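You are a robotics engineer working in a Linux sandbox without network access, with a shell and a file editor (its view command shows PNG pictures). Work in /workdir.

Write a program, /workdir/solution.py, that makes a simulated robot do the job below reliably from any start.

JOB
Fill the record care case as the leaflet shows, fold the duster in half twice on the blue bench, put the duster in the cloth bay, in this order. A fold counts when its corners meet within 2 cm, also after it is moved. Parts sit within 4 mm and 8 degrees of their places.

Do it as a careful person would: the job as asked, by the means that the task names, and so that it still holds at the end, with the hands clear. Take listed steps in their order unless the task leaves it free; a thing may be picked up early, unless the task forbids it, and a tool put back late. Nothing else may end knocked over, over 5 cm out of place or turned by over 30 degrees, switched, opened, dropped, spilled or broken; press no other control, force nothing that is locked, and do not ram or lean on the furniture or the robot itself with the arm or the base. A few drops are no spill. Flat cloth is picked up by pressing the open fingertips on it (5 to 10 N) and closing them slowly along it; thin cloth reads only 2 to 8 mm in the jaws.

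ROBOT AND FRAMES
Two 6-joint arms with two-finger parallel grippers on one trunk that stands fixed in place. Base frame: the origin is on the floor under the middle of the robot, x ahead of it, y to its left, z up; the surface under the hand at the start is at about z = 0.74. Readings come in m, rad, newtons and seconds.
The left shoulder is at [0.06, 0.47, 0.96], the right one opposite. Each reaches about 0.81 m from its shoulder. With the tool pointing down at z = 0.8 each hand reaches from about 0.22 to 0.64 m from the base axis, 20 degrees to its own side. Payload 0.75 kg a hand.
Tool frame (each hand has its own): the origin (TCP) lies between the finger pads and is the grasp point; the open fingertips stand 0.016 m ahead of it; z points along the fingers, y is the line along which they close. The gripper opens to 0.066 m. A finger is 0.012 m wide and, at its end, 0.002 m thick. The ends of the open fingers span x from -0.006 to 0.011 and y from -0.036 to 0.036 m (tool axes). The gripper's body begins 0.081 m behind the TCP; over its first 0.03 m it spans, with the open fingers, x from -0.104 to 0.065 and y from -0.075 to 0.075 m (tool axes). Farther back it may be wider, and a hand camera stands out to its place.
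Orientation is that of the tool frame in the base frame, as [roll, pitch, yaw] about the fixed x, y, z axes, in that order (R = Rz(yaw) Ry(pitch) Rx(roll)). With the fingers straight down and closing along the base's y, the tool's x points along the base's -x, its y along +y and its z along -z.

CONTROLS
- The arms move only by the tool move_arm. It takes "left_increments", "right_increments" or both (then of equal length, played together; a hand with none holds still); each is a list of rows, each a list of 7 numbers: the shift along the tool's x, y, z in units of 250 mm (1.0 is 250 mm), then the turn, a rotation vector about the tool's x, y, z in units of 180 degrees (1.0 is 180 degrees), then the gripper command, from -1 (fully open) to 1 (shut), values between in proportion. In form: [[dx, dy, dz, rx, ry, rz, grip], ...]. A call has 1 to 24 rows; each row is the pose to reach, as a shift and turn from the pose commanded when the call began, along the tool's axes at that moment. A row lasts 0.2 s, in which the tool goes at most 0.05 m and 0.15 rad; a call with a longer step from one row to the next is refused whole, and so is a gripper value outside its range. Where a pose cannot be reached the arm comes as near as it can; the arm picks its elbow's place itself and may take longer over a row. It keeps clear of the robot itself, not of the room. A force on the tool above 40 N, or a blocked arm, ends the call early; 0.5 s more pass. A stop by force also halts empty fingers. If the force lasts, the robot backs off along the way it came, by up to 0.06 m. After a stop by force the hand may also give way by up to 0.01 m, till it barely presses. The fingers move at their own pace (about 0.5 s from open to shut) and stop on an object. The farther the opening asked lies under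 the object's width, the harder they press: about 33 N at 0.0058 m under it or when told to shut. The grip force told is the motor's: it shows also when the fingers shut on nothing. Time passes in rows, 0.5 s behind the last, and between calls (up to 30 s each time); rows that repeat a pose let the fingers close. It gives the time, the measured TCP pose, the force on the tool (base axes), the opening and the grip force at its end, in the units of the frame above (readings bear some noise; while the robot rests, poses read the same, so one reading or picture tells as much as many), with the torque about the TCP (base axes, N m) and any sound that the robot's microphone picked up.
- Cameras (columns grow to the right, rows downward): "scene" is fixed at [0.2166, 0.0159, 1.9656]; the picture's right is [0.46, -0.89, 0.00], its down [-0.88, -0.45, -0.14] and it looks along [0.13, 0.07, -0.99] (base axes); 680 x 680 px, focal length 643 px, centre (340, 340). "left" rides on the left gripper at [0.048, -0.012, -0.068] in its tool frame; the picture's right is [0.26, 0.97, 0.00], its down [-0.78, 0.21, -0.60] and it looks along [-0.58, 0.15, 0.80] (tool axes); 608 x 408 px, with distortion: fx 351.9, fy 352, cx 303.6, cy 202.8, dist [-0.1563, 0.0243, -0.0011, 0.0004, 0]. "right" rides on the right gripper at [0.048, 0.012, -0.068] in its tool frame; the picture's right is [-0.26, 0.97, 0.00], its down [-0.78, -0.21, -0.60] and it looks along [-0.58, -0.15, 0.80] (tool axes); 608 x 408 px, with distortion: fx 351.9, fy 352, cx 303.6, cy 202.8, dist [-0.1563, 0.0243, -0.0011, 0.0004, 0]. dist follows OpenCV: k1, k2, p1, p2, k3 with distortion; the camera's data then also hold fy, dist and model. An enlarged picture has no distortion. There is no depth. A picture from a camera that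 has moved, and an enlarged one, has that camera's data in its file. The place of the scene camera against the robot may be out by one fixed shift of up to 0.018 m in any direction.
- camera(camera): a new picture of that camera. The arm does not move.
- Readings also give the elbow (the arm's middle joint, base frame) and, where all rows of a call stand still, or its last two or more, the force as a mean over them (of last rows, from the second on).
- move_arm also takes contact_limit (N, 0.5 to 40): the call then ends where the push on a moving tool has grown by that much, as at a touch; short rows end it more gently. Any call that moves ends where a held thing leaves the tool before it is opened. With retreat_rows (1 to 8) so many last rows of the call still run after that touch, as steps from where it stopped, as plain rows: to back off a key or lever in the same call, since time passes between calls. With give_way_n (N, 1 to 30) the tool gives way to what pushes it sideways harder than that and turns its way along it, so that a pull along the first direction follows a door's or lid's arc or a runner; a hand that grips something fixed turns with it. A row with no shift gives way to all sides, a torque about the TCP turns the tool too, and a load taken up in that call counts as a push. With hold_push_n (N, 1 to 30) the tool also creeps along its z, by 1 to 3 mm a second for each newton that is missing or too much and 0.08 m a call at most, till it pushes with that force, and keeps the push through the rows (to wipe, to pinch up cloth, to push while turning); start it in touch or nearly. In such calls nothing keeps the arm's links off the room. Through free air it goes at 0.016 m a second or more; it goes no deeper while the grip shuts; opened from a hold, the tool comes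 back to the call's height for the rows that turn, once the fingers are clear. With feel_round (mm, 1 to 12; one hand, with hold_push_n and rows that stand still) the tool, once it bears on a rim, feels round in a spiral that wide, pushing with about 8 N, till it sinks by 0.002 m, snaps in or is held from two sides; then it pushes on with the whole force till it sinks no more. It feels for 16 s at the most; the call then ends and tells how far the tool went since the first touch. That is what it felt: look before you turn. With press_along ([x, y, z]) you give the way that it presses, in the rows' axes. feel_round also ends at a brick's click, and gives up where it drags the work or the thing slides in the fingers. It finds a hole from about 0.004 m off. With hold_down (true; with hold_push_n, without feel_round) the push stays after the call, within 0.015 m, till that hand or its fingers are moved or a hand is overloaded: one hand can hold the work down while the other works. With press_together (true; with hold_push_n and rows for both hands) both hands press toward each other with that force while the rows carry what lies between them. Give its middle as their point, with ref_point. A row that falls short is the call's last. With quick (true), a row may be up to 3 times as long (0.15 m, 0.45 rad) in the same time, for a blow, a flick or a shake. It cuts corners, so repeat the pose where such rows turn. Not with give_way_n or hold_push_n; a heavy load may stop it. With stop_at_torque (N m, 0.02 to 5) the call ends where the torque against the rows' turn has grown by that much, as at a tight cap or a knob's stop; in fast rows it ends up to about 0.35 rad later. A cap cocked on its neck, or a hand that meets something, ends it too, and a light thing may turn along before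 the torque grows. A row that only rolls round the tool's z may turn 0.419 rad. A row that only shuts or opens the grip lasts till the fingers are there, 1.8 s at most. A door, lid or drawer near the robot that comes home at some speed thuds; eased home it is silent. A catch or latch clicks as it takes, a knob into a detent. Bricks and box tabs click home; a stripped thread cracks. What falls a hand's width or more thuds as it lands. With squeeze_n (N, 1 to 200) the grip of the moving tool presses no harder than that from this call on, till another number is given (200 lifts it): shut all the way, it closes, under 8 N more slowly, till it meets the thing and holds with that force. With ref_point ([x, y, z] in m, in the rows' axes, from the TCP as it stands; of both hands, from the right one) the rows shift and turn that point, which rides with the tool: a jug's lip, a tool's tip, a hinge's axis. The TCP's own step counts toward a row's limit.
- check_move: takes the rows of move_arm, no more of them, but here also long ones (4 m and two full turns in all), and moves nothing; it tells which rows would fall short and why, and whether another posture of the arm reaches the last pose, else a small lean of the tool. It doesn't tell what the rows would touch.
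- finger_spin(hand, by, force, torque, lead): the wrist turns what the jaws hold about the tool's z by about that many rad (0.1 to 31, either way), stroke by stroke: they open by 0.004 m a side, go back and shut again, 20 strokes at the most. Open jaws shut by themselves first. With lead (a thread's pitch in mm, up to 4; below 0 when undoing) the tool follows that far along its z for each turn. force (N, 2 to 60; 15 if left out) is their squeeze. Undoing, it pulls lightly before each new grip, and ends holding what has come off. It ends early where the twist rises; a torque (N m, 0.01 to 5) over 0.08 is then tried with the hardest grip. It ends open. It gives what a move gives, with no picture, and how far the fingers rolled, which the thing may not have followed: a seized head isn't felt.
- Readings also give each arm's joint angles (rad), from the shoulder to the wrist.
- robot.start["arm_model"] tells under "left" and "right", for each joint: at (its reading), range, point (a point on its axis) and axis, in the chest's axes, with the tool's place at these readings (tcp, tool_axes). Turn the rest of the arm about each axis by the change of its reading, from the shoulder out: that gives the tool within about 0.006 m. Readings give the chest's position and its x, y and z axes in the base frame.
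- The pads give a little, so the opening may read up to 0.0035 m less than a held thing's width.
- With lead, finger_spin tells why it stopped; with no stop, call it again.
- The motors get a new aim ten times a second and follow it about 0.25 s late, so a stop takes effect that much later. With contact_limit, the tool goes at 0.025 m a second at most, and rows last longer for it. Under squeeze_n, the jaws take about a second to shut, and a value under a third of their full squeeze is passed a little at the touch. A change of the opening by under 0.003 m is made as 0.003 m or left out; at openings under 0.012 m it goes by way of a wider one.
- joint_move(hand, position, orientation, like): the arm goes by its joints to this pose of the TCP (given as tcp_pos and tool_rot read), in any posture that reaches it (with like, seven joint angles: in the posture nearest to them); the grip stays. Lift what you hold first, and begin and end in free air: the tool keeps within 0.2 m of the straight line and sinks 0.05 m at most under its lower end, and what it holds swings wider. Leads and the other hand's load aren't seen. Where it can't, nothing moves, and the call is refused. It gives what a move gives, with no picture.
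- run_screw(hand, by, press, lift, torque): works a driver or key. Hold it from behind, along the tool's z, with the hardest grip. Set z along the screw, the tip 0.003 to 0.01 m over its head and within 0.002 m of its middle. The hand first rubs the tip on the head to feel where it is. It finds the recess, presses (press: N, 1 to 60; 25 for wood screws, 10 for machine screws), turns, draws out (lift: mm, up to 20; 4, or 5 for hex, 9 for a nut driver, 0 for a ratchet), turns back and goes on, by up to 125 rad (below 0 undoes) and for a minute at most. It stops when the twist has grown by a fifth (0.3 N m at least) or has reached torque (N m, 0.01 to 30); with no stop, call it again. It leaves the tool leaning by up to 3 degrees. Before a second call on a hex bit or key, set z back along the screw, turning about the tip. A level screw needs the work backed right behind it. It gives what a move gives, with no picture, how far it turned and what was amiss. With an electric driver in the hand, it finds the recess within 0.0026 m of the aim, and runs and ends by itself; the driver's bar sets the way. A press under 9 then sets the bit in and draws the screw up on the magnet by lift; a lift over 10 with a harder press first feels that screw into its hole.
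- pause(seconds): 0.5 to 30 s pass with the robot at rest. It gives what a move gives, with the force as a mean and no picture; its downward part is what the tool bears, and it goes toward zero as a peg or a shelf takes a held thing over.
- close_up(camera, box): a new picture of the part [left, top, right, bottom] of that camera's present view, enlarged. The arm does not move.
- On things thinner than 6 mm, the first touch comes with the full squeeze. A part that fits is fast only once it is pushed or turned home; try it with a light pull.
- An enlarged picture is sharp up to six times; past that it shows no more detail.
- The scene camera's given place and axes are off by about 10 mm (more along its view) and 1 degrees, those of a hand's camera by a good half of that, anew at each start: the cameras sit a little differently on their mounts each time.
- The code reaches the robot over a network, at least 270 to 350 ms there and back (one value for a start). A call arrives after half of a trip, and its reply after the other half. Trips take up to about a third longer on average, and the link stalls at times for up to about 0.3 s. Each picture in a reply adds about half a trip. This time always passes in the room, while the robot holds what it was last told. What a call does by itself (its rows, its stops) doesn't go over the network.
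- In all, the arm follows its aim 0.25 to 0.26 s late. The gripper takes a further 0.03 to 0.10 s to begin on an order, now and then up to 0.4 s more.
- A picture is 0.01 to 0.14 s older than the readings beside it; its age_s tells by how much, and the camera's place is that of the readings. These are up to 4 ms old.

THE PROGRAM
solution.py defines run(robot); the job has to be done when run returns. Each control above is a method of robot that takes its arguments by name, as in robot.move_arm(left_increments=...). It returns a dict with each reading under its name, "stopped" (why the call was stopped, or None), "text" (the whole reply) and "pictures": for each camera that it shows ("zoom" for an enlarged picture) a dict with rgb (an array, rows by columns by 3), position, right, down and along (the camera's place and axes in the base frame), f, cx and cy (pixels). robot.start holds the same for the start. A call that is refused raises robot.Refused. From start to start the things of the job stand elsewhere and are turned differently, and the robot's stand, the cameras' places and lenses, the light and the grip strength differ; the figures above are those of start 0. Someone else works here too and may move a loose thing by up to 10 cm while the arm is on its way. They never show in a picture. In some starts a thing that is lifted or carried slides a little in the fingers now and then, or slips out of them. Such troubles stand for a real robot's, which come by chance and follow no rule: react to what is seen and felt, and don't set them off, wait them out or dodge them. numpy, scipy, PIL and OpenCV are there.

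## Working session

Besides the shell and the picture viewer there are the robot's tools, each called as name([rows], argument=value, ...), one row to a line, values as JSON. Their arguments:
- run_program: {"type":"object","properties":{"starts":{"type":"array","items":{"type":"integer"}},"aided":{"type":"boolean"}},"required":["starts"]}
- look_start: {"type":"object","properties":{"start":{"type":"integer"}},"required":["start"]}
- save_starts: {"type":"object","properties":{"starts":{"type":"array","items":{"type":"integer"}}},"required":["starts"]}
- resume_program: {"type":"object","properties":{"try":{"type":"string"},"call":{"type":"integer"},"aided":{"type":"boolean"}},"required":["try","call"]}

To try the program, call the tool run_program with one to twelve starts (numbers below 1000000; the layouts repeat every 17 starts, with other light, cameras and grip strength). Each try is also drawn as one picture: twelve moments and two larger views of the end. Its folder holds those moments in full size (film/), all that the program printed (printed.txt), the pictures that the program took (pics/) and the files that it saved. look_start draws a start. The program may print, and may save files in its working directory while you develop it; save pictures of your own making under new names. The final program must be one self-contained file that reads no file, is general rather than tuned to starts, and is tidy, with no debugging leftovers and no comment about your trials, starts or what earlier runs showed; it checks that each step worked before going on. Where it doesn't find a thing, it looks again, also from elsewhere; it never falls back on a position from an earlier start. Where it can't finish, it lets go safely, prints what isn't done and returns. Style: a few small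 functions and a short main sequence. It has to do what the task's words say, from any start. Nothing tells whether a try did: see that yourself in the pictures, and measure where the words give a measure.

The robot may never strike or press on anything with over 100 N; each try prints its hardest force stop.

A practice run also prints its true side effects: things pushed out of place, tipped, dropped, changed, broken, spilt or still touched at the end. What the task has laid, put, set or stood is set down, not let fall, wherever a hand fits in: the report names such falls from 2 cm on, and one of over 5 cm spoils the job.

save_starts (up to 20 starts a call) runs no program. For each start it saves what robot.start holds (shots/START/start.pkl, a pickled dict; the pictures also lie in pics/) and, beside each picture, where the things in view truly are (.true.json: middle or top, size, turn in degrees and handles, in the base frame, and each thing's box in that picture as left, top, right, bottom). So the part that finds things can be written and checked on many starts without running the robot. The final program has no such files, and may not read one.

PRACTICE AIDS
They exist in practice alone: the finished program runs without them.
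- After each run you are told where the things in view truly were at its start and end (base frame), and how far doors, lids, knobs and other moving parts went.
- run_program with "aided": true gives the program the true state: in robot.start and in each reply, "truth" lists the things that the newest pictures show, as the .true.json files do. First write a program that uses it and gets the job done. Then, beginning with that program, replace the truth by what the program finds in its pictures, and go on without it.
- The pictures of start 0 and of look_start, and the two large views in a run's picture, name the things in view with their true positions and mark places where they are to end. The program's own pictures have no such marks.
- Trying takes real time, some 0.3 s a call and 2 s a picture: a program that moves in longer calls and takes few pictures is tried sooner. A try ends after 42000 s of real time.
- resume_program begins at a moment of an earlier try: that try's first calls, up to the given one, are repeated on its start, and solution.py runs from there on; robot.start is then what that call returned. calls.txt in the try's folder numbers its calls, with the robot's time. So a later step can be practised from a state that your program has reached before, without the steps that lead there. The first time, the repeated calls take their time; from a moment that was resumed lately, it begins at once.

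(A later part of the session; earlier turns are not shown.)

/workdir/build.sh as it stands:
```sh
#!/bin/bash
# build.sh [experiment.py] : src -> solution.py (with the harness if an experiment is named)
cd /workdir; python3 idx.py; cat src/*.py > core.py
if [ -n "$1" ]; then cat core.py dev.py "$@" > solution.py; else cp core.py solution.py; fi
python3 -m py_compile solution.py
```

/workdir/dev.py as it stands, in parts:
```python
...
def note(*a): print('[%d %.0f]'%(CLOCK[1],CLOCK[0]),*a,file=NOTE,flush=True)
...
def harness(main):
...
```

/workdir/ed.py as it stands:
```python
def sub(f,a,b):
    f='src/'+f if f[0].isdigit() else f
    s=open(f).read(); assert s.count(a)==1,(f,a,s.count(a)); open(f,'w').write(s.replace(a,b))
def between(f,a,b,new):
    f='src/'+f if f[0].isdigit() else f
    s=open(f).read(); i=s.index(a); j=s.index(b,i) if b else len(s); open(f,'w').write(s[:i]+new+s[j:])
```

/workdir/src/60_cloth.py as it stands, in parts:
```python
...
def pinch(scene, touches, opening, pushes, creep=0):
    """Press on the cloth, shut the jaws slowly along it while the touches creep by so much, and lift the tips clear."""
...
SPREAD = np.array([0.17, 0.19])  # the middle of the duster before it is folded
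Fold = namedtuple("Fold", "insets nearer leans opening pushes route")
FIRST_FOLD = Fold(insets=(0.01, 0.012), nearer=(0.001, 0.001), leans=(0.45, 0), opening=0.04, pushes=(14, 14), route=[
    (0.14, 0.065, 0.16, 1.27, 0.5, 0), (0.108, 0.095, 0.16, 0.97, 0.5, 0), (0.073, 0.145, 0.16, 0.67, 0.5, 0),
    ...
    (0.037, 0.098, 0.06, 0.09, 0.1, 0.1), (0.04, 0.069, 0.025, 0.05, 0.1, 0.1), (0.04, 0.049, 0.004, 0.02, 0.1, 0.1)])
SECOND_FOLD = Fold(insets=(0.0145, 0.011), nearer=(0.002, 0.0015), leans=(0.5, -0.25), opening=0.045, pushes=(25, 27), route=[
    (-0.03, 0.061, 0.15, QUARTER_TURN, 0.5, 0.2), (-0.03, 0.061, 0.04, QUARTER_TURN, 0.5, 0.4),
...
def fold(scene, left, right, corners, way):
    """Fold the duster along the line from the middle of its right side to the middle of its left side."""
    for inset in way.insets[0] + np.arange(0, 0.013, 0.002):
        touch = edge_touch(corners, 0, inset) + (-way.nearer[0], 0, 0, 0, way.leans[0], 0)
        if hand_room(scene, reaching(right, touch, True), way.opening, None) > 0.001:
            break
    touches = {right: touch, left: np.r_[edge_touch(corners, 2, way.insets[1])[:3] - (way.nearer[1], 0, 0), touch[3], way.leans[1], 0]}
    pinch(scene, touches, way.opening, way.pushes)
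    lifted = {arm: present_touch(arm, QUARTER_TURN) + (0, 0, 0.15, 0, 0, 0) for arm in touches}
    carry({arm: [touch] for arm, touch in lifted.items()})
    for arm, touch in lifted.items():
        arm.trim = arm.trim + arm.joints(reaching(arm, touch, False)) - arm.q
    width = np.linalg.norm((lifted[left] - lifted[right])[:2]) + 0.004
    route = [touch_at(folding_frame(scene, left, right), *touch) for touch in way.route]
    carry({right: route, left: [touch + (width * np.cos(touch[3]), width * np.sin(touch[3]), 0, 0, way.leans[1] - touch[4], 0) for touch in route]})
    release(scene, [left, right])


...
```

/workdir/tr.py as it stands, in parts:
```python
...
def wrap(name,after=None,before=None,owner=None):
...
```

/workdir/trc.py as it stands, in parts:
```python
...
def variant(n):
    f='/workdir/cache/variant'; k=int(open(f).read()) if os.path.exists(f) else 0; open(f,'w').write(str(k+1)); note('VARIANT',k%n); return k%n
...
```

```bash
cd /workdir && cat src/35_scene.py src/20_vision.py
```

```text
# ---------------------------------------------------------------- what stands where

SURE, LIKELY = 1.1, 0.85  # least match for a part to count as seen: anywhere, and where it is expected
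UPRIGHT = np.cos(np.radians(8))


def hide(view, points, hidden=1):
    """Mark what lies in and just round these points' outline as not seen, or as seen."""
    pixels = np.clip(view.project(points.reshape(-1, 3)), -3000, 3000).astype(np.int32)
    hull = cv2.convexHull(pixels)
    cv2.fillConvexPoly(view.hidden, hull, hidden)
    cv2.polylines(view.hidden, [hull], True, hidden, 5 if hidden else 13)


def without(view, places):
    """A copy of the view in which these parts are blanked out."""
    other = copy(view)
    other.hidden = view.hidden.copy()
    for part, T in places.items():
        hide(other, apply(T, part.mesh))
    return other


def shows_bench(view, points):
    """Whether the view shows the bare bench at a table of points."""
    pixels = view.project(points)
    return (np.abs(view.tints(pixels)) < (0.08, 0.08, 0.4)).all(-1) & view.shows(pixels)


def blue_map(view, xs, ys):
    return shows_bench(view, lift(grid(xs, ys), BENCH).reshape(len(xs), len(ys), 3)).astype(np.uint8)


def bench_edge(view, case):
    """How far ahead of the robot the bench begins."""
    xs = np.arange(0.1, 0.5, 0.002)
    blue = cv2.morphologyEx(blue_map(view, xs, case[1, 3] + np.arange(-0.2, 0.7, 0.004)), cv2.MORPH_OPEN, np.ones((7, 5)))
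    return np.quantile(xs[blue.argmax(0)][blue.any(0)], 0.7)


class Scene:
    """The case, the parts and the leaflet, as the fixed camera shows them once it is levelled on the case."""

    def __init__(self, robot):
        self.robot, self.places = robot, {}
        self.failed = []  # grasps that have come to nothing
        self.whole = self.latest = View(robot.camera(camera="scene")["pictures"]["scene"])
        guess = match_case(self.whole, (0.45, -0.1), 0.45, np.radians(np.arange(-180, 180, 4)))
        view = self.zoom(guess[:3, 3], 0.23)
        seen, share, _ = fit_case(view, guess, sigma=(0.02, 0.02, 0.02, 0.02, 0.02, 0.1))
        if share < 0.6:
            raise Unfinished("the case was not found")
        self.case = flat(seen[0, 3], seen[1, 3], BENCH, heading(seen))
        self.whole.T = self.case @ inv(seen) @ view.T
        self.edge = bench_edge(self.whole, self.case)

    def zoom(self, point, half):
        """An enlarged picture of what lies within half of a point."""
        size = np.array(self.whole.rgb.shape[1::-1])
        reach = min(half * self.whole.focal[0] / np.linalg.norm(point - self.whole.T[:3, 3]), size.min() / 2 - 2)
        middle = np.clip(self.whole.project(np.asarray(point)), reach, size - reach)
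        box = np.r_[middle - reach, middle + reach].round().astype(int).tolist()
        view = View(self.robot.close_up(camera="scene", box=box)["pictures"]["zoom"])
        view.T = self.whole.T
        return view

    def pocket(self, part):
        return self.case @ flat(*POCKETS[part.name][0], FLOOR, np.pi / 2)

    def seated(self, part):
        if part not in self.places:
            return False
        off = inv(self.pocket(part)) @ self.places[part]
        return np.linalg.norm(off[:3, 3]) < 0.0035 and off[2, 2] > UPRIGHT and (part.round or np.cos(part.symmetry * heading(off)) > 0.85)

    def astray(self, part):
        """Whether it has toppled, or rests on the foam or on a wall of the case."""
        T = inv(self.case) @ self.places[part]
        free = max(outside(CASE, 0, T[:3, 3]), within(BAY, T[:3, 3])) > part.width / 2 - 0.003
        return not self.seated(part) and not (free and T[2, 2] > UPRIGHT)

    def find_case(self, view):
        """Follow the case if it has been moved, with the parts in it."""
        planar, before = (0.01, 0.01, 1e-5, 1e-5, 1e-5, 0.05), self.case
        case, share, _ = fit_case(without(view, self.places), before, planar, (6, 4, 2.5, 1.5))
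        if share < 0.6:
            guess = match_case(view, before[:2, 3], 0.16, heading(before) + np.radians(np.arange(-60, 61, 3)))
            case, share, _ = fit_case(view, guess, planar)
        if share < 0.4:
            raise Unfinished("the case was not found")
        self.case = case
        for part, T in self.places.items():
            if support(before, T[:3, 3]) > BENCH:
                self.places[part] = case @ inv(before) @ T

    def find_leaflet(self, view):
        """The outline of the leaflet on the bench: the largest patch of paper beyond the case."""
        cell, self.leaflet = 0.004, None
        xs, ys = np.arange(0.3, 1.0, cell), self.case[1, 3] + np.arange(-0.6, 0.6, cell)
        points = lift(grid(xs, ys), BENCH)
        pixels = view.project(points).reshape(len(xs), len(ys), 2)
        tints = view.tints(pixels)
        paper = (tints[..., 2] > 0.25) & (np.abs(tints[..., :2] - (0.2, -0.25)) < (0.1, 0.15)).all(-1) & view.shows(pixels)
        paper &= (outside(CASE, 0.04, apply(inv(self.case), points)) > 0).reshape(paper.shape)
        paper = cv2.morphologyEx(paper.astype(np.uint8), cv2.MORPH_CLOSE, np.ones((3, 3)))
        cv2.drawContours(paper, cv2.findContours(paper, cv2.RETR_EXTERNAL, cv2.CHAIN_APPROX_NONE)[0], -1, 1, -1)
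        paper = cv2.morphologyEx(paper, cv2.MORPH_OPEN, cv2.getStructuringElement(cv2.MORPH_ELLIPSE, (13, 13)))
        patches = cv2.findContours(paper, cv2.RETR_EXTERNAL, cv2.CHAIN_APPROX_NONE)[0]
        if patches:
            self.leaflet = ConvexHull(max(patches, key=cv2.contourArea)[:, 0, ::-1] * cell + (xs[0], ys[0])).equations

    def find_bare(self, view):
        """Spots with nothing but blue bench round them."""
        cell = 0.004
        xs, ys = np.arange(0.2, 0.75, cell), self.case[1, 3] + np.arange(-0.5, 0.5, cell)
        blue = cv2.erode(blue_map(view, xs, ys), np.ones((21, 21)), borderValue=0)
        self.bare = lift(grid(xs[::6], ys[::6]), BENCH)[blue[::6, ::6].ravel() > 0]

    def off_leaflet(self, points):
        return np.ones(len(points)) if self.leaflet is None else (lift(points[:, :2], 1) @ self.leaflet.T).max(1)

    def unblocked(self, view, part, T):
        """The view without the other parts that stand nearer to its camera than this one does at T."""
        def far(place):
            return np.linalg.norm((place - view.T)[:2, 3])

        return without(view, {other: place for other, place in self.places.items() if other is not part and far(place) < far(T)})

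    def find_part(self, view, part):
        """Its pose, looked for where it was, then upright elsewhere, then toppled; None if it is not seen."""
        others = {other: T for other, T in self.places.items() if other is not part}

        def free(points):
            gaps = [np.linalg.norm(points[:, :2] - apply(T, other.middle)[:2], axis=1) - 0.015 for other, T in others.items()]
            return np.min(gaps + [self.off_leaflet(points)], axis=0) > 0

        def fit(T, tilt=1e-5):
            sunk = T[2, 2] > 0.9 and within(TRAY, apply(inv(self.case), T[:3, 3])) > 0 and T[2, 3] < BENCH + FOAM - 0.003
            return fit_part(self.unblocked(view, part, T), part.sunk() if sunk else part, T, 0.001 if sunk else 0.006, tilt)

        if self.seated(part) and fit(self.places[part])[1] > LIKELY:
            return self.places[part]
        fits = [fit(self.places[part])] if part in self.places else []
        for upright, tilt in ((True, 1e-5), (False, 0.15)):
            if not any(match > SURE for _, match in fits):
                fits += [fit(T, tilt) for T in search_part(view, part, self.case, free, upright)]
        T, match = max(fits, key=lambda pair: pair[1], default=(None, 0))
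        expected = part in self.places and np.linalg.norm((T - self.places[part])[:3, 3]) < 0.008
        return T if match > (LIKELY if expected else SURE) else None

    def find_parts(self, view, parts):
        """Note where these parts are; gives those that the view does not show."""
        missing = []
        for part in parts:
            T = self.find_part(view, part)
            if T is None:
                missing.append(part)
            else:
                self.places[part] = T
        return missing

    def clearance(self, points, ignore=()):
        """The least distance from these points to the case's walls, the leaflet and the parts."""
        local = apply(inv(self.case), points)
        walls = np.max([outside(CASE, 0, local), within(TRAY, local), within(BAY, local), local[:, 2] - RIM], axis=0)
        gaps = [walls.min(), (self.off_leaflet(points) + 0.3 * local[:, 2]).min() - 0.008]
        return min(gaps + [part.distance(apply(inv(T), points)).min() for part, T in self.places.items() if part not in ignore])

# ---------------------------------------------------------------- pictures

class View:
    """A picture with its lens and its camera's pose: as told, and as corrected (T)."""

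    def __init__(self, picture):
        self.rgb = picture["rgb"]
        self.smooth = cv2.GaussianBlur(self.rgb.astype(np.float32), (0, 0), 0.8)
        self.focal = np.array([picture["f"], picture.get("fy", picture["f"])])
        self.centre = np.array([picture["cx"], picture["cy"]]) - 0.5
        self.dist = np.array(picture.get("dist", np.zeros(5)), float)
        axes = np.column_stack([picture[k] for k in ("right", "down", "along")])
        self.told = self.T = pose(picture["position"], Rotation.from_matrix(axes).as_rotvec())
        self.hidden = np.zeros(self.rgb.shape[:2], np.uint8)
        sample = self.smooth[::8, ::8].reshape(-1, 3) + 8
        blue = sample[:, 2] / sample[:, 0]
        self.bench = np.median(sample[blue >= np.quantile(blue, 0.7)], axis=0)  # the bluest large thing in a wide view

    def project(self, points):
        d = (points - self.T[:3, 3]) @ self.T[:3, :3]
        depth = np.maximum(d[..., 2], 1e-3)
        x, y = d[..., 0] / depth, d[..., 1] / depth
        k1, k2, p1, p2, k3 = self.dist
        r2 = np.minimum(x * x + y * y, 2.0)
        gain = 1 + r2 * (k1 + r2 * (k2 + r2 * k3))
        bent = [x * gain + 2 * p1 * x * y + p2 * (r2 + 2 * x * x), y * gain + 2 * p2 * x * y + p1 * (r2 + 2 * y * y)]
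        return np.stack(bent, -1) * self.focal + self.centre

    def shows(self, pixels, margin=3):
        height, width = self.hidden.shape
        u, v = np.moveaxis(np.clip(pixels, 0, (width - 1, height - 1)).astype(int), -1, 0)
        return (u >= margin) & (u < width - margin) & (v >= margin) & (v < height - margin) & (self.hidden[v, u] == 0)

    def colours(self, pixels):
        """Colours at a table of pixels (rows x columns x 2)."""
        return cv2.remap(self.smooth, pixels.astype(np.float32), None, cv2.INTER_LINEAR, borderMode=cv2.BORDER_REPLICATE)

    def tints(self, pixels):
        """Those colours against that of the bench, as PAINTS has them."""
        return np.log((self.colours(pixels) + 8) / self.bench) @ np.array([[3, 0, 1], [-3, -3, 1], [0, 3, 1]]) / 3

    def top_view(self, xs, ys, z):
        """The picture as a map of the plane at height z, and where it is known."""
        pixels = self.project(lift(grid(xs, ys), z)).reshape(len(xs), len(ys), 2)
        return self.colours(pixels), self.shows(pixels)


def edge_pixels(view, edges, T):
    """Those edge points of a model at T that the view can see, with their pixels and normals there."""
    points, tangents = edges(apply(inv(T), view.T[:3, 3]))
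    pixels = view.project(apply(T, points))
    along = unit(view.project(apply(T, points + 1e-4 * tangents)) - pixels)
    seen = view.shows(pixels)
    return points[seen], pixels[seen], along[seen] @ [[0, -1], [1, 0]]


def find_edges(view, pixels, normals, span, signed):
    """Offset and strength of the sharpest step in colour (signed: rise in red) along each normal."""
    steps = np.arange(-span - 1, span + 1.01, 0.5)
    line = pixels[:, None] + steps[:, None] * normals[:, None]
    side = (normals @ [[0, 1], [-1, 0]])[:, None]
    profile = sum(view.colours(line + k * side) for k in (-1, 0, 1)) / 3
    rise = profile[:, 2:] - profile[:, :-2]
    rise = rise[..., 0] if signed else np.linalg.norm(rise, axis=-1) / 1.5
    peak = (rise[:, 1:-1] >= rise[:, :-2]) & (rise[:, 1:-1] >= rise[:, 2:])
    merit = peak * np.sqrt(np.maximum(rise[:, 1:-1], 0)) * np.exp(-0.7 * (steps[2:-2] / span) ** 2)
    best = merit.argmax(1)
    a, b, c = (rise[np.arange(len(best)), best + k] for k in range(3))
    offset = steps[best + 2] + 0.25 * np.clip((a - c) / np.minimum(a - 2 * b + c, -1e-6), -1, 1)
    return offset, np.where(merit.max(1) > 0, b, 0)


def align(view, edges, T, sigma, spans, signed=False):
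    """Move a model from T, about as far as sigma allows, till its edges lie on those of the picture.

    Gives the pose, the share of its edges that were found there, and the pose's information matrix.
    """
    start, prior, share, information = T, np.diag(1 / np.square(sigma)), 0.0, np.zeros((6, 6))
    for span in spans:
        points, pixels, normals = edge_pixels(view, edges, T)
        if len(points) < 25:
            return T, 0.0, information
        offset, strength = find_edges(view, pixels, normals, span, signed)
        moved = [view.project(apply(T @ pose(d[:3], d[3:]), points)) for d in 1e-6 * np.eye(6)]
        J = ((np.array(moved) - pixels) * normals).sum(-1).T / 1e-6
        drift, step = twist(inv(start) @ T), np.zeros(6)
        for scale in span / np.array([1.5, 2.5, 4, 4]):
            weight = np.clip((strength - 1.5) / 6, 0, 1) / (1 + ((offset - J @ step) / scale) ** 2) / scale ** 2
            information = J.T @ (weight[:, None] * J) / 4
            step = np.linalg.solve(information + prior, J.T @ (weight * offset) / 4 - prior @ drift)
        T = T @ pose(step[:3], step[3:])
        share = np.mean((np.abs(offset - J @ step) < span / 2) & (strength > 3))
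    return T, share, information


# ---------------------------------------------------------------- the case

FLOOR, FOAM, RIM = 0.006, 0.018, 0.030
DEPTH = FOAM - FLOOR
CASE = np.array([0.1025, 0.185])
TRAY = (0.0, -0.098), (0.0965, 0.081), 0.0
BAY = (0.0, 0.084), (0.0965, 0.095), 0.0
POCKETS = {  # middle, half size and radius, in the order of the leaflet
    "bubble level": ((0.0, -0.158), (0, 0), 0.015),
    "single adapter": ((0.0, -0.109), (0, 0), 0.020),
    "record weight": ((0.0, -0.049), (0, 0), 0.026),
    "spare stylus pod": ((-0.066, -0.154), (0.016, 0.016), 0.0),
    "record brush": ((-0.066, -0.070), (0.017, 0.047), 0.0),
    "stylus fluid bottle": ((0.066, -0.102), (0, 0), 0.013),
    "stylus brush": ((0.066, -0.154), (0, 0), 0.010),
    "wash bottle": ((0.066, -0.046), (0, 0), 0.018),
}


def within(shape, points):
    middle, core, radius = shape
    return -outside(core, radius, points[..., :2] - middle)


def case_edges(eye):
    """The edges of the case that can be seen from eye, each directed with its lighter side to the left."""
    found = []

    def depth(shape, points, z):
        return within(shape, eye + (points - eye) * (z - eye[2]) / (points[:, 2:] - eye[2]))

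    def add(points, lighter, seen):
        found.append((points[seen], lift(lighter[seen] @ [[0, -1], [1, 0]], 0)))

    for pocket in POCKETS.values():
        points, out = outline(pocket[1], pocket[2], 0.003)
        top, bottom = lift(points + pocket[0], FOAM), lift(points + pocket[0], FLOOR)
        add(top, -out, (depth(pocket, top, FLOOR) > 0.001) & (depth(TRAY, top, RIM) > 0.001))
        add(top, out, (depth(pocket, top, FLOOR) < -0.003) & (depth(TRAY, top, RIM) > 0.001))
        add(bottom, -out, (depth(pocket, bottom, FOAM) > 0.001) & (depth(TRAY, bottom, RIM) > 0.001))
    points, out = outline(CASE, 0, 0.006)
    add(lift(points, RIM), -out, ((eye[:2] - points) * out).sum(1) < -0.005)
    points, out = outline(TRAY[1], 0, 0.006)
    facing = ((eye[:2] - points - TRAY[0]) * out).sum(1)
    add(lift(points + TRAY[0], RIM), out, facing > 0.005)
    add(lift(points + TRAY[0], FOAM), out, facing < -0.005)
    return tuple(np.vstack(part) for part in zip(*found))


def match_case(view, around, span, yaws):
    """Where a map of the case's light wood best matches the view, within span of a point."""
    cell, half = 0.004, 0.22
    ticks = np.arange(-span - half, span + half, cell)
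    colours, known = view.top_view(around[0] + ticks, around[1] + ticks, BENCH + FOAM)
    wood = np.clip((colours[..., 0] - 0.75 * colours[..., 2]) / np.median(view.smooth[..., 1]), 0.25, 0.6)
    wood = np.where(known, wood - 0.4, 0).astype(np.float32)
    inner, best = np.arange(-half, half, cell), (-np.inf,)
    for yaw in yaws:
        points = apply(flat(0, 0, 0, -yaw), lift(grid(inner, inner), 0))
        light = (within(TRAY, points) < 0) | np.any([within(p, points) > 0.001 for p in POCKETS.values()], axis=0)
        edge = outside(CASE, 0, points)
        model = np.where(edge < 0, np.where(within(BAY, points) > 0.01, 0.3, 2.0 * light - 1), -1.0 * (edge < 0.012))
        scores = cv2.matchTemplate(wood, model.reshape(len(inner), -1).astype(np.float32), cv2.TM_CCORR)
        _, score, _, (column, row) = cv2.minMaxLoc(scores)
        if score > best[0]:
            best = score, flat(around[0] + ticks[row] + half, around[1] + ticks[column] + half, BENCH, yaw)
    return best[1]


def fit_case(view, guess, sigma=(0.02, 0.02, 0.02, 0.05, 0.05, 0.1), spans=(12, 9, 6, 4, 2.5, 1.5, 1.5)):
    return align(view, case_edges, guess, sigma, spans, signed=True)
```

```bash
cd /workdir && cp -r src bak/src_148 && python3 - <<'E'
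from ed import *
f='src/60_cloth.py'
sub(f,'"insets nearer leans opening pushes route"','"insets nearer leans opening pushes creep route"')
sub(f,'pushes=(14, 14), route','pushes=(14, 14), creep=0, route')
sub(f,'pushes=(25, 27), route','pushes=(25, 27), creep=0.024, route')
sub(f,'pinch(scene, touches, way.opening, way.pushes)','pinch(scene, touches, way.opening, way.pushes, np.r_[way.creep, np.zeros(5)])')
E
cat > e66.py <<'E'

def _ft(S,arms):
    global SECOND_FOLD
    SECOND_FOLD=SECOND_FOLD._replace(pushes=[(25,16),(25,27)][variant(2)])
wrap('fold_twice',before=_ft)
wrap('stow',lambda r,S,arms: note('DONE'))
run=harness(run)
E
echo 0 > cache/variant; ./build.sh tr.py trc.py e66.py; df -h . | tail -1
```

```text
/dev/vda        252G  4.7G   77G   6% /
```

run_program(starts=[136,137,138,139,140,141,142,143,144,145,146,147], aided=true)

```text
start 136: the program ran to its end; ended at 955 s after 383 calls; force stops 0; side effects: none; picture: runs/149_start136/film.png
truly, at the start (base frame, m): wash bottle middle [0.678, -0.133, 0.788], turned -106.0 degrees; stylus fluid bottle middle [0.601, -0.178, 0.771], turned -86.0 degrees; stylus brush middle [0.559, -0.227, 0.761], turned -109.0 degrees; record weight middle [0.553, -0.098, 0.762], turned -86.0 degrees; single adapter middle [0.544, -0.159, 0.754], turned -90.0 degrees; bubble level middle [0.65, -0.189, 0.753], turned -57.0 degrees; record brush middle [0.554, 0.023, 0.755], turned -112.0 degrees; spare stylus pod middle [0.63, -0.328, 0.756], turned -48.0 degrees; duster middle [0.47, 0.271, 0.742], its own corners [[0.301, 0.39, 0.741], [0.341, 0.115, 0.741], [0.637, 0.146, 0.741], [0.594, 0.438, 0.741]], 98% lying open; blue bench top [0.625, 0.1, 0.74], turned -90.0 degrees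; cloth bay top [0.4, -0.071, 0.746], turned -90.0 degrees
truly, at the end (base frame, m): wash bottle middle [0.465, -0.201, 0.794], turned -152.0 degrees; stylus fluid bottle middle [0.466, -0.258, 0.777], turned -117.0 degrees; stylus brush middle [0.466, -0.309, 0.767], turned -34.0 degrees; record weight middle [0.399, -0.205, 0.768], turned -87.0 degrees; single adapter middle [0.401, -0.263, 0.76], turned -31.0 degrees; bubble level middle [0.4, -0.313, 0.759], turned 136.0 degrees; record brush middle [0.333, -0.224, 0.761], turned -90.0 degrees; spare stylus pod middle [0.333, -0.31, 0.762], turned -180.0 degrees; duster middle [0.34, 0.155, 0.745], its own corners [[0.276, 0.227, 0.741], [0.271, 0.223, 0.743], [0.255, 0.214, 0.741], [0.278, 0.227, 0.742]], 26% lying open; blue bench top [0.625, 0.1, 0.74], turned -90.0 degrees; cloth bay top [0.4, -0.071, 0.746], turned -90.0 degrees
Stopped: the duster's corners do not meet. Not done: fold the duster twice; put the duster in its bay.

start 137: the program ran to its end; ended at 994 s after 402 calls; force stops 0; side effects: none; picture: runs/149_start137/film.png
truly, at the start (base frame, m): wash bottle middle [0.651, -0.145, 0.788], turned -109.0 degrees; stylus fluid bottle middle [0.596, -0.24, 0.771], turned -86.0 degrees; stylus brush middle [0.539, -0.373, 0.761], turned -102.0 degrees; record weight middle [0.619, -0.073, 0.762], turned -94.0 degrees; single adapter middle [0.542, -0.129, 0.754], turned -108.0 degrees; bubble level middle [0.643, -0.209, 0.753], turned -93.0 degrees; record brush middle [0.581, 0.018, 0.755], turned -45.0 degrees; spare stylus pod middle [0.547, -0.258, 0.756], turned -78.0 degrees; duster middle [0.47, 0.271, 0.742], its own corners [[0.301, 0.39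, 0.741], [0.341, 0.115, 0.741], [0.637, 0.146, 0.741], [0.594, 0.438, 0.741]], 98% lying open; blue bench top [0.625, 0.1, 0.74], turned -90.0 degrees; cloth bay top [0.4, -0.071, 0.746], turned -90.0 degrees; record care case middle [0.4, -0.155, 0.755], turned -90.0 degrees
truly, at the end (base frame, m): wash bottle middle [0.466, -0.2, 0.794], turned -154.0 degrees; stylus fluid bottle middle [0.466, -0.257, 0.777], turned -101.0 degrees; stylus brush middle [0.466, -0.31, 0.767], turned 18.0 degrees; record weight middle [0.4, -0.205, 0.768], turned -108.0 degrees; single adapter middle [0.401, -0.263, 0.76], turned -47.0 degrees; bubble level middle [0.401, -0.312, 0.759], turned 146.0 degrees; record brush middle [0.333, -0.225, 0.761], turned -90.0 degrees; spare stylus pod middle [0.334, -0.309, 0.762], turned -1.0 degrees; duster middle [0.403, -0.074, 0.749], its own corners [[0.479, -0.008, 0.747], [0.475, -0.006, 0.75], [0.477, -0.006, 0.748], [0.476, -0.006, 0.747]], 25% lying open; blue bench top [0.625, 0.1, 0.74], turned -90.0 degrees; cloth bay top [0.4, -0.071, 0.746], turned -90.0 degrees

start 138: the program ran to its end; ended at 1016 s after 411 calls; force stops 1, the hardest at 40 N; side effects: none; picture: runs/149_start138/film.png
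truly, at the start (base frame, m): wash bottle middle [0.595, -0.103, 0.788], turned -98.0 degrees; stylus fluid bottle middle [0.651, -0.128, 0.771], turned -69.0 degrees; stylus brush middle [0.581, -0.349, 0.761], turned -61.0 degrees; record weight middle [0.64, -0.028, 0.762], turned -97.0 degrees; single adapter middle [0.561, -0.18, 0.754], turned -74.0 degrees; bubble level middle [0.638, -0.187, 0.753], turned -108.0 degrees; record brush middle [0.568, 0.007, 0.755], turned -88.0 degrees; spare stylus pod middle [0.586, -0.261, 0.756], turned -70.0 degrees; duster middle [0.47, 0.271, 0.742], its own corners [[0.301, 0.39, 0.741], [0.341, 0.115, 0.741], [0.637, 0.146, 0.741], [0.594, 0.438, 0.741]], 98% lying open; blue bench top [0.625, 0.1, 0.74], turned -90.0 degrees; cloth bay top [0.4, -0.071, 0.746], turned -90.0 degrees
truly, at the end (base frame, m): wash bottle middle [0.468, -0.2, 0.794], turned -98.0 degrees; stylus fluid bottle middle [0.468, -0.257, 0.777], turned -129.0 degrees; stylus brush middle [0.467, -0.309, 0.767], turned -12.0 degrees; record weight middle [0.401, -0.204, 0.768], turned -97.0 degrees; single adapter middle [0.402, -0.264, 0.76], turned -14.0 degrees; bubble level middle [0.402, -0.313, 0.759], turned 132.0 degrees; record brush middle [0.336, -0.226, 0.761], turned -90.0 degrees; spare stylus pod middle [0.335, -0.309, 0.762], turned 0.0 degrees; duster middle [0.348, 0.163, 0.744], its own corners [[0.319, 0.255, 0.741], [0.273, 0.229, 0.743], [0.274, 0.232, 0.742], [0.274, 0.231, 0.741]], 27% lying open; blue bench top [0.625, 0.1, 0.74], turned -90.0 degrees; cloth bay top [0.401, -0.071, 0.746], turned -90.0 degrees
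Stopped: the duster's corners do not meet. Not done: fold the duster twice; put the duster in its bay.

start 139: the program ran to its end; ended at 1018 s after 418 calls; force stops 0; side effects: none; picture: runs/149_start139/film.png
truly, at the start (base frame, m): wash bottle middle [0.613, -0.144, 0.788], turned -91.0 degrees; stylus fluid bottle middle [0.612, -0.245, 0.771], turned -79.0 degrees; stylus brush middle [0.549, -0.333, 0.761], turned -105.0 degrees; record weight middle [0.571, -0.071, 0.762], turned -89.0 degrees; single adapter middle [0.557, -0.194, 0.754], turned -79.0 degrees; bubble level middle [0.56, -0.271, 0.753], turned -114.0 degrees; record brush middle [0.599, 0.037, 0.755], turned -92.0 degrees; spare stylus pod middle [0.618, -0.326, 0.756], turned -89.0 degrees; duster middle [0.47, 0.271, 0.742], its own corners [[0.301, 0.39, 0.741], [0.341, 0.115, 0.741], [0.637, 0.146, 0.741], [0.594, 0.438, 0.741]], 98% lying open; blue bench top [0.625, 0.1, 0.74], turned -90.0 degrees; cloth bay top [0.4, -0.071, 0.746], turned -90.0 degrees; record care case middle [0.4, -0.155, 0.755], turned -90.0 degrees
truly, at the end (base frame, m): wash bottle middle [0.467, -0.202, 0.794], turned -46.0 degrees; stylus fluid bottle middle [0.466, -0.257, 0.777], turned -79.0 degrees; stylus brush middle [0.466, -0.309, 0.767], turned -15.0 degrees; record weight middle [0.4, -0.204, 0.768], turned -44.0 degrees; single adapter middle [0.401, -0.264, 0.76], turned 11.0 degrees; bubble level middle [0.4, -0.312, 0.759], turned -27.0 degrees; record brush middle [0.334, -0.225, 0.761], turned -90.0 degrees; spare stylus pod middle [0.334, -0.309, 0.762], turned 90.0 degrees; duster middle [0.387, -0.064, 0.75], its own corners [[0.458, 0.009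, 0.747], [0.454, -0.003, 0.75], [0.453, 0.012, 0.748], [0.462, 0.003, 0.747]], 26% lying open; blue bench top [0.625, 0.1, 0.74], turned -90.0 degrees; cloth bay top [0.4, -0.071, 0.746], turned -90.0 degrees

start 140: the program ran to its end; ended at 1061 s after 410 calls; force stops 0; side effects: none; picture: runs/149_start140/film.png
truly, at the start (base frame, m): wash bottle middle [0.652, -0.155, 0.788], turned -71.0 degrees; stylus fluid bottle middle [0.706, -0.163, 0.771], turned -68.0 degrees; stylus brush middle [0.587, -0.321, 0.761], turned -76.0 degrees; record weight middle [0.635, -0.062, 0.762], turned -55.0 degrees; single adapter middle [0.554, -0.172, 0.754], turned -95.0 degrees; bubble level middle [0.549, -0.273, 0.753], turned -105.0 degrees; record brush middle [0.542, -0.004, 0.755], turned -98.0 degrees; spare stylus pod middle [0.63, -0.255, 0.756], turned -56.0 degrees; duster middle [0.47, 0.271, 0.742], its own corners [[0.301, 0.39, 0.741], [0.341, 0.115, 0.741], [0.637, 0.146, 0.741], [0.594, 0.438, 0.741]], 98% lying open; blue bench top [0.625, 0.1, 0.74], turned -90.0 degrees; cloth bay top [0.4, -0.071, 0.746], turned -90.0 degrees; record care case middle [0.4, -0.155, 0.755], turned -90.0 degrees
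truly, at the end (base frame, m): wash bottle middle [0.467, -0.201, 0.794], turned 4.0 degrees; stylus fluid bottle middle [0.467, -0.257, 0.777], turned 20.0 degrees; stylus brush middle [0.466, -0.31, 0.767], turned -47.0 degrees; record weight middle [0.401, -0.204, 0.768], turned 5.0 degrees; single adapter middle [0.4, -0.265, 0.76], turned -20.0 degrees; bubble level middle [0.4, -0.314, 0.759], turned -10.0 degrees; record brush middle [0.335, -0.226, 0.761], turned -90.0 degrees; spare stylus pod middle [0.334, -0.308, 0.762], turned -180.0 degrees; duster middle [0.344, 0.154, 0.745], its own corners [[0.314, 0.242, 0.741], [0.272, 0.227, 0.742], [0.271, 0.228, 0.741], [0.27, 0.213, 0.741]], 27% lying open; blue bench top [0.625, 0.1, 0.74], turned -90.0 degrees; cloth bay top [0.4, -0.071, 0.746], turned -90.0 degrees
Stopped: the duster's corners do not meet. Not done: fold the duster twice; put the duster in its bay.

start 141: the program ran to its end; ended at 1004 s after 416 calls; force stops 0; side effects: none; picture: runs/149_start141/film.png
truly, at the start (base frame, m): wash bottle middle [0.644, -0.158, 0.788], turned -56.0 degrees; stylus fluid bottle middle [0.667, -0.229, 0.771], turned -64.0 degrees; stylus brush middle [0.55, -0.337, 0.761], turned -75.0 degrees; record weight middle [0.561, -0.075, 0.762], turned -99.0 degrees; single adapter middle [0.563, -0.152, 0.754], turned -68.0 degrees; bubble level middle [0.612, -0.238, 0.753], turned -85.0 degrees; record brush middle [0.574, 0.059, 0.755], turned -74.0 degrees; spare stylus pod middle [0.642, -0.331, 0.756], turned -52.0 degrees; duster middle [0.47, 0.271, 0.742], its own corners [[0.301, 0.39, 0.741], [0.341, 0.115, 0.741], [0.637, 0.146, 0.741], [0.594, 0.438,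 0.741]], 98% lying open; blue bench top [0.625, 0.1, 0.74], turned -90.0 degrees; cloth bay top [0.4, -0.071, 0.746], turned -90.0 degrees; record care case middle [0.4, -0.155, 0.755], turned -90.0 degrees
truly, at the end (base frame, m): wash bottle middle [0.467, -0.199, 0.794], turned -101.0 degrees; stylus fluid bottle middle [0.468, -0.255, 0.777], turned -125.0 degrees; stylus brush middle [0.468, -0.308, 0.767], turned 13.0 degrees; record weight middle [0.401, -0.203, 0.768], turned -55.0 degrees; single adapter middle [0.401, -0.264, 0.76], turned -24.0 degrees; bubble level middle [0.403, -0.313, 0.759], turned 155.0 degrees; record brush middle [0.336, -0.224, 0.761], turned -89.0 degrees; spare stylus pod middle [0.336, -0.308, 0.762], turned -179.0 degrees; duster middle [0.387, -0.065, 0.749], its own corners [[0.459, 0.003, 0.747], [0.451, 0.004, 0.75], [0.452, 0.01, 0.749], [0.457, 0.009, 0.747]], 26% lying open; blue bench top [0.625, 0.1, 0.74], turned -90.0 degrees; cloth bay top [0.401, -0.07, 0.746], turned -90.0 degrees

start 142: the program ran to its end; ended at 1056 s after 429 calls; force stops 0; side effects: none; picture: runs/149_start142/film.png
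truly, at the start (base frame, m): wash bottle middle [0.654, -0.119, 0.788], turned -104.0 degrees; stylus fluid bottle middle [0.691, -0.204, 0.771], turned -108.0 degrees; stylus brush middle [0.551, -0.305, 0.761], turned -102.0 degrees; record weight middle [0.633, -0.049, 0.762], turned -87.0 degrees; single adapter middle [0.566, -0.147, 0.754], turned -69.0 degrees; bubble level middle [0.608, -0.239, 0.753], turned -111.0 degrees; record brush middle [0.545, -0.042, 0.755], turned -100.0 degrees; spare stylus pod middle [0.548, -0.225, 0.756], turned -54.0 degrees; duster middle [0.47, 0.271, 0.742], its own corners [[0.301, 0.39, 0.741], [0.341, 0.115, 0.741], [0.637, 0.146, 0.741], [0.594, 0.438, 0.741]], 98% lying open; blue bench top [0.625, 0.1, 0.74], turned -90.0 degrees; cloth bay top [0.4, -0.071, 0.746], turned -90.0 degrees; record care case middle [0.4, -0.155, 0.755], turned -90.0 degrees
truly, at the end (base frame, m): wash bottle middle [0.465, -0.201, 0.794], turned 1.0 degrees; stylus fluid bottle middle [0.467, -0.257, 0.777], turned -168.0 degrees; stylus brush middle [0.465, -0.309, 0.767], turned -12.0 degrees; record weight middle [0.4, -0.205, 0.768], turned -40.0 degrees; single adapter middle [0.4, -0.264, 0.76], turned -23.0 degrees; bubble level middle [0.401, -0.312, 0.759], turned 144.0 degrees; record brush middle [0.334, -0.225, 0.761], turned 90.0 degrees; spare stylus pod middle [0.334, -0.309, 0.762], turned 1.0 degrees; duster middle [0.407, -0.082, 0.748], its own corners [[0.49, -0.027, 0.747], [0.489, -0.026, 0.75], [0.491, -0.026, 0.749], [0.49, -0.026, 0.747]], 26% lying open; blue bench top [0.625, 0.1, 0.74], turned -90.0 degrees; cloth bay top [0.4, -0.071, 0.746], turned -90.0 degrees

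start 143: the program ran to its end; ended at 938 s after 394 calls; force stops 0; side effects: none; picture: runs/149_start143/film.png
truly, at the start (base frame, m): wash bottle middle [0.683, -0.301, 0.788], turned -70.0 degrees; stylus fluid bottle middle [0.623, -0.301, 0.771], turned -59.0 degrees; stylus brush middle [0.65, -0.492, 0.761], turned -99.0 degrees; record weight middle [0.635, -0.212, 0.762], turned -78.0 degrees; single adapter middle [0.541, -0.311, 0.754], turned -95.0 degrees; bubble level middle [0.613, -0.451, 0.753], turned -89.0 degrees; record brush middle [0.543, -0.22, 0.755], turned -88.0 degrees; spare stylus pod middle [0.684, -0.413, 0.756], turned -61.0 degrees; duster middle [0.47, 0.071, 0.742], its own corners [[0.301, 0.19, 0.741], [0.341, -0.085, 0.741], [0.637, -0.054, 0.741], [0.594, 0.238, 0.741]], 98% lying open; blue bench top [0.625, -0.1, 0.74], turned -90.0 degrees; cloth bay top [0.4, -0.271, 0.746], turned -90.0 degrees; record care case middle [0.4, -0.355, 0.755], turned -90.0 degrees
truly, at the end (base frame, m): wash bottle middle [0.466, -0.4, 0.794], turned -130.0 degrees; stylus fluid bottle middle [0.467, -0.457, 0.777], turned -89.0 degrees; stylus brush middle [0.466, -0.509, 0.767], turned 171.0 degrees; record weight middle [0.4, -0.404, 0.768], turned -4.0 degrees; single adapter middle [0.4, -0.464, 0.76], turned -154.0 degrees; bubble level middle [0.4, -0.512, 0.759], turned -148.0 degrees; record brush middle [0.334, -0.425, 0.761], turned -90.0 degrees; spare stylus pod middle [0.335, -0.508, 0.762], turned 0.0 degrees; duster middle [0.388, -0.258, 0.75], its own corners [[0.452, -0.18, 0.747], [0.447, -0.183, 0.75], [0.448, -0.182, 0.749], [0.45, -0.18, 0.748]], 25% lying open; blue bench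 top [0.625, -0.1, 0.74], turned -90.0 degrees; cloth bay top [0.4, -0.271, 0.746], turned -90.0 degrees; record care case middle [0.4, -0.355, 0.755], turned -90.0 degrees

start 144: the program ran to its end; ended at 1020 s after 410 calls; force stops 0; side effects: none; picture: runs/149_start144/film.png
truly, at the start (base frame, m): wash bottle middle [0.616, -0.142, 0.788], turned -70.0 degrees; stylus fluid bottle middle [0.6, -0.244, 0.771], turned -57.0 degrees; stylus brush middle [0.507, -0.371, 0.761], turned -93.0 degrees; record weight middle [0.55, -0.088, 0.762], turned -85.0 degrees; single adapter middle [0.551, -0.167, 0.754], turned -82.0 degrees; bubble level middle [0.548, -0.248, 0.753], turned -85.0 degrees; record brush middle [0.567, 0.009, 0.755], turned -91.0 degrees; spare stylus pod middle [0.62, -0.322, 0.756], turned -108.0 degrees; duster middle [0.47, 0.271, 0.742], its own corners [[0.301, 0.39, 0.741], [0.341, 0.115, 0.741], [0.637, 0.146, 0.741], [0.594, 0.438, 0.741]], 98% lying open; blue bench top [0.625, 0.1, 0.74], turned -90.0 degrees; cloth bay top [0.4, -0.071, 0.746], turned -90.0 degrees; record care case middle [0.4, -0.155, 0.755], turned -90.0 degrees
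truly, at the end (base frame, m): wash bottle middle [0.466, -0.201, 0.794], turned -101.0 degrees; stylus fluid bottle middle [0.465, -0.257, 0.777], turned -58.0 degrees; stylus brush middle [0.465, -0.31, 0.767], turned 56.0 degrees; record weight middle [0.399, -0.204, 0.768], turned -40.0 degrees; single adapter middle [0.4, -0.264, 0.76], turned -37.0 degrees; bubble level middle [0.399, -0.314, 0.759], turned -6.0 degrees; record brush middle [0.333, -0.226, 0.761], turned 90.0 degrees; spare stylus pod middle [0.333, -0.31, 0.762], turned 89.0 degrees; duster middle [0.393, -0.062, 0.751], its own corners [[0.455, 0.016, 0.747], [0.446, 0.019, 0.749], [0.445, 0.019, 0.749], [0.45, 0.019, 0.747]], 25% lying open; blue bench top [0.625, 0.1, 0.74], turned -90.0 degrees; cloth bay top [0.4, -0.071, 0.746], turned -90.0 degrees

start 145: the program ran to its end; ended at 1118 s after 457 calls; force stops 0; side effects: none; picture: runs/149_start145/film.png
truly, at the start (base frame, m): wash bottle middle [0.633, -0.164, 0.788], turned -69.0 degrees; stylus fluid bottle middle [0.696, -0.206, 0.771], turned -76.0 degrees; stylus brush middle [0.576, -0.208, 0.761], turned -60.0 degrees; record weight middle [0.643, -0.058, 0.762], turned -104.0 degrees; single adapter middle [0.543, -0.125, 0.754], turned -114.0 degrees; bubble level middle [0.55, -0.278, 0.753], turned -62.0 degrees; record brush middle [0.564, 0.064, 0.755], turned -78.0 degrees; spare stylus pod middle [0.644, -0.343, 0.756], turned -113.0 degrees; duster middle [0.47, 0.271, 0.742], its own corners [[0.301, 0.39, 0.741], [0.341, 0.115, 0.741], [0.637, 0.146, 0.741], [0.594, 0.439, 0.741]], 98% lying open; blue bench top [0.625, 0.1, 0.74], turned -90.0 degrees; cloth bay top [0.4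, -0.071, 0.746], turned -90.0 degrees
truly, at the end (base frame, m): wash bottle middle [0.466, -0.202, 0.794], turned -24.0 degrees; stylus fluid bottle middle [0.467, -0.256, 0.777], turned -29.0 degrees; stylus brush middle [0.467, -0.309, 0.767], turned 1.0 degrees; record weight middle [0.401, -0.204, 0.768], turned -60.0 degrees; single adapter middle [0.4, -0.264, 0.76], turned -53.0 degrees; bubble level middle [0.4, -0.313, 0.759], turned 29.0 degrees; record brush middle [0.335, -0.225, 0.761], turned -90.0 degrees; spare stylus pod middle [0.334, -0.309, 0.762], turned 178.0 degrees; duster middle [0.41, -0.079, 0.748], its own corners [[0.489, -0.018, 0.747], [0.487, -0.019, 0.749], [0.489, -0.018, 0.748], [0.489, -0.017, 0.747]], 26% lying open; blue bench top [0.625, 0.1, 0.74], turned -90.0 degrees; cloth bay top [0.4, -0.071, 0.746], turned -90.0 degrees

start 146: the program ran to its end; ended at 864 s after 356 calls; force stops 0; side effects: none; picture: runs/149_start146/film.png
truly, at the start (base frame, m): wash bottle middle [0.626, -0.09, 0.788], turned -96.0 degrees; stylus fluid bottle middle [0.606, -0.249, 0.771], turned -94.0 degrees; stylus brush middle [0.486, -0.365, 0.761], turned -86.0 degrees; record weight middle [0.555, -0.09, 0.762], turned -82.0 degrees; single adapter middle [0.629, -0.157, 0.754], turned -88.0 degrees; bubble level middle [0.549, -0.235, 0.753], turned -74.0 degrees; record brush middle [0.542, 0.041, 0.755], turned -88.0 degrees; spare stylus pod middle [0.611, -0.318, 0.756], turned -96.0 degrees; duster middle [0.47, 0.271, 0.742], its own corners [[0.301, 0.39, 0.741], [0.341, 0.115, 0.741], [0.637, 0.146, 0.741], [0.594, 0.438, 0.741]], 98% lying open; blue bench top [0.625, 0.1, 0.74],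 turned -90.0 degrees; cloth bay top [0.4, -0.071, 0.746], turned -90.0 degrees; record care case middle [0.4, -0.155, 0.755], turned -90.0 degrees
truly, at the end (base frame, m): wash bottle middle [0.47, -0.2, 0.794], turned -50.0 degrees; stylus fluid bottle middle [0.47, -0.256, 0.777], turned -108.0 degrees; stylus brush middle [0.471, -0.309, 0.767], turned -85.0 degrees; record weight middle [0.404, -0.203, 0.768], turned -35.0 degrees; single adapter middle [0.404, -0.263, 0.76], turned 153.0 degrees; bubble level middle [0.404, -0.314, 0.759], turned 16.0 degrees; record brush middle [0.338, -0.226, 0.761], turned -90.0 degrees; spare stylus pod middle [0.338, -0.309, 0.762], turned 1.0 degrees; duster middle [0.347, 0.163, 0.744], its own corners [[0.313, 0.256, 0.741], [0.272, 0.228, 0.742], [0.272, 0.231, 0.741], [0.285, 0.24, 0.741]], 27% lying open; blue bench top [0.625, 0.1, 0.74], turned -90.0 degrees; cloth bay top [0.402, -0.071, 0.746], turned -89.0 degrees
Stopped: the duster's corners do not meet. Not done: fold the duster twice; put the duster in its bay.

start 147: the program ran to its end; ended at 1008 s after 404 calls; force stops 0; side effects: none; picture: runs/149_start147/film.png
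truly, at the start (base frame, m): wash bottle middle [0.615, -0.135, 0.788], turned -82.0 degrees; stylus fluid bottle middle [0.616, -0.207, 0.771], turned -72.0 degrees; stylus brush middle [0.572, -0.339, 0.761], turned -104.0 degrees; record weight middle [0.55, -0.083, 0.762], turned -79.0 degrees; single adapter middle [0.558, -0.165, 0.754], turned -93.0 degrees; bubble level middle [0.545, -0.278, 0.753], turned -67.0 degrees; record brush middle [0.564, 0.022, 0.755], turned -92.0 degrees; spare stylus pod middle [0.611, -0.286, 0.756], turned -49.0 degrees; duster middle [0.47, 0.271, 0.742], its own corners [[0.301, 0.39, 0.741], [0.341, 0.115, 0.741], [0.637, 0.146, 0.741], [0.594, 0.438, 0.741]], 98% lying open; blue bench top [0.625, 0.1, 0.74], turned -90.0 degrees; cloth bay top [0.4, -0.071, 0.746], turned -90.0 degrees; record care case middle [0.4, -0.155, 0.755], turned -90.0 degrees
truly, at the end (base frame, m): wash bottle middle [0.466, -0.2, 0.794], turned -112.0 degrees; stylus fluid bottle middle [0.467, -0.257, 0.777], turned -115.0 degrees; stylus brush middle [0.466, -0.309, 0.767], turned -28.0 degrees; record weight middle [0.399, -0.203, 0.768], turned -32.0 degrees; single adapter middle [0.399, -0.264, 0.76], turned -46.0 degrees; bubble level middle [0.4, -0.312, 0.759], turned 9.0 degrees; record brush middle [0.333, -0.224, 0.761], turned -90.0 degrees; spare stylus pod middle [0.334, -0.309, 0.762], turned 1.0 degrees; duster middle [0.393, -0.065, 0.752], its own corners [[0.453, 0.014, 0.747], [0.456, 0.005, 0.749], [0.451, 0.018, 0.748], [0.448, 0.017, 0.747]], 24% lying open; blue bench top [0.625, 0.1, 0.74], turned -90.0 degrees; cloth bay top [0.4, -0.071, 0.746], turned -90.0 degrees
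```

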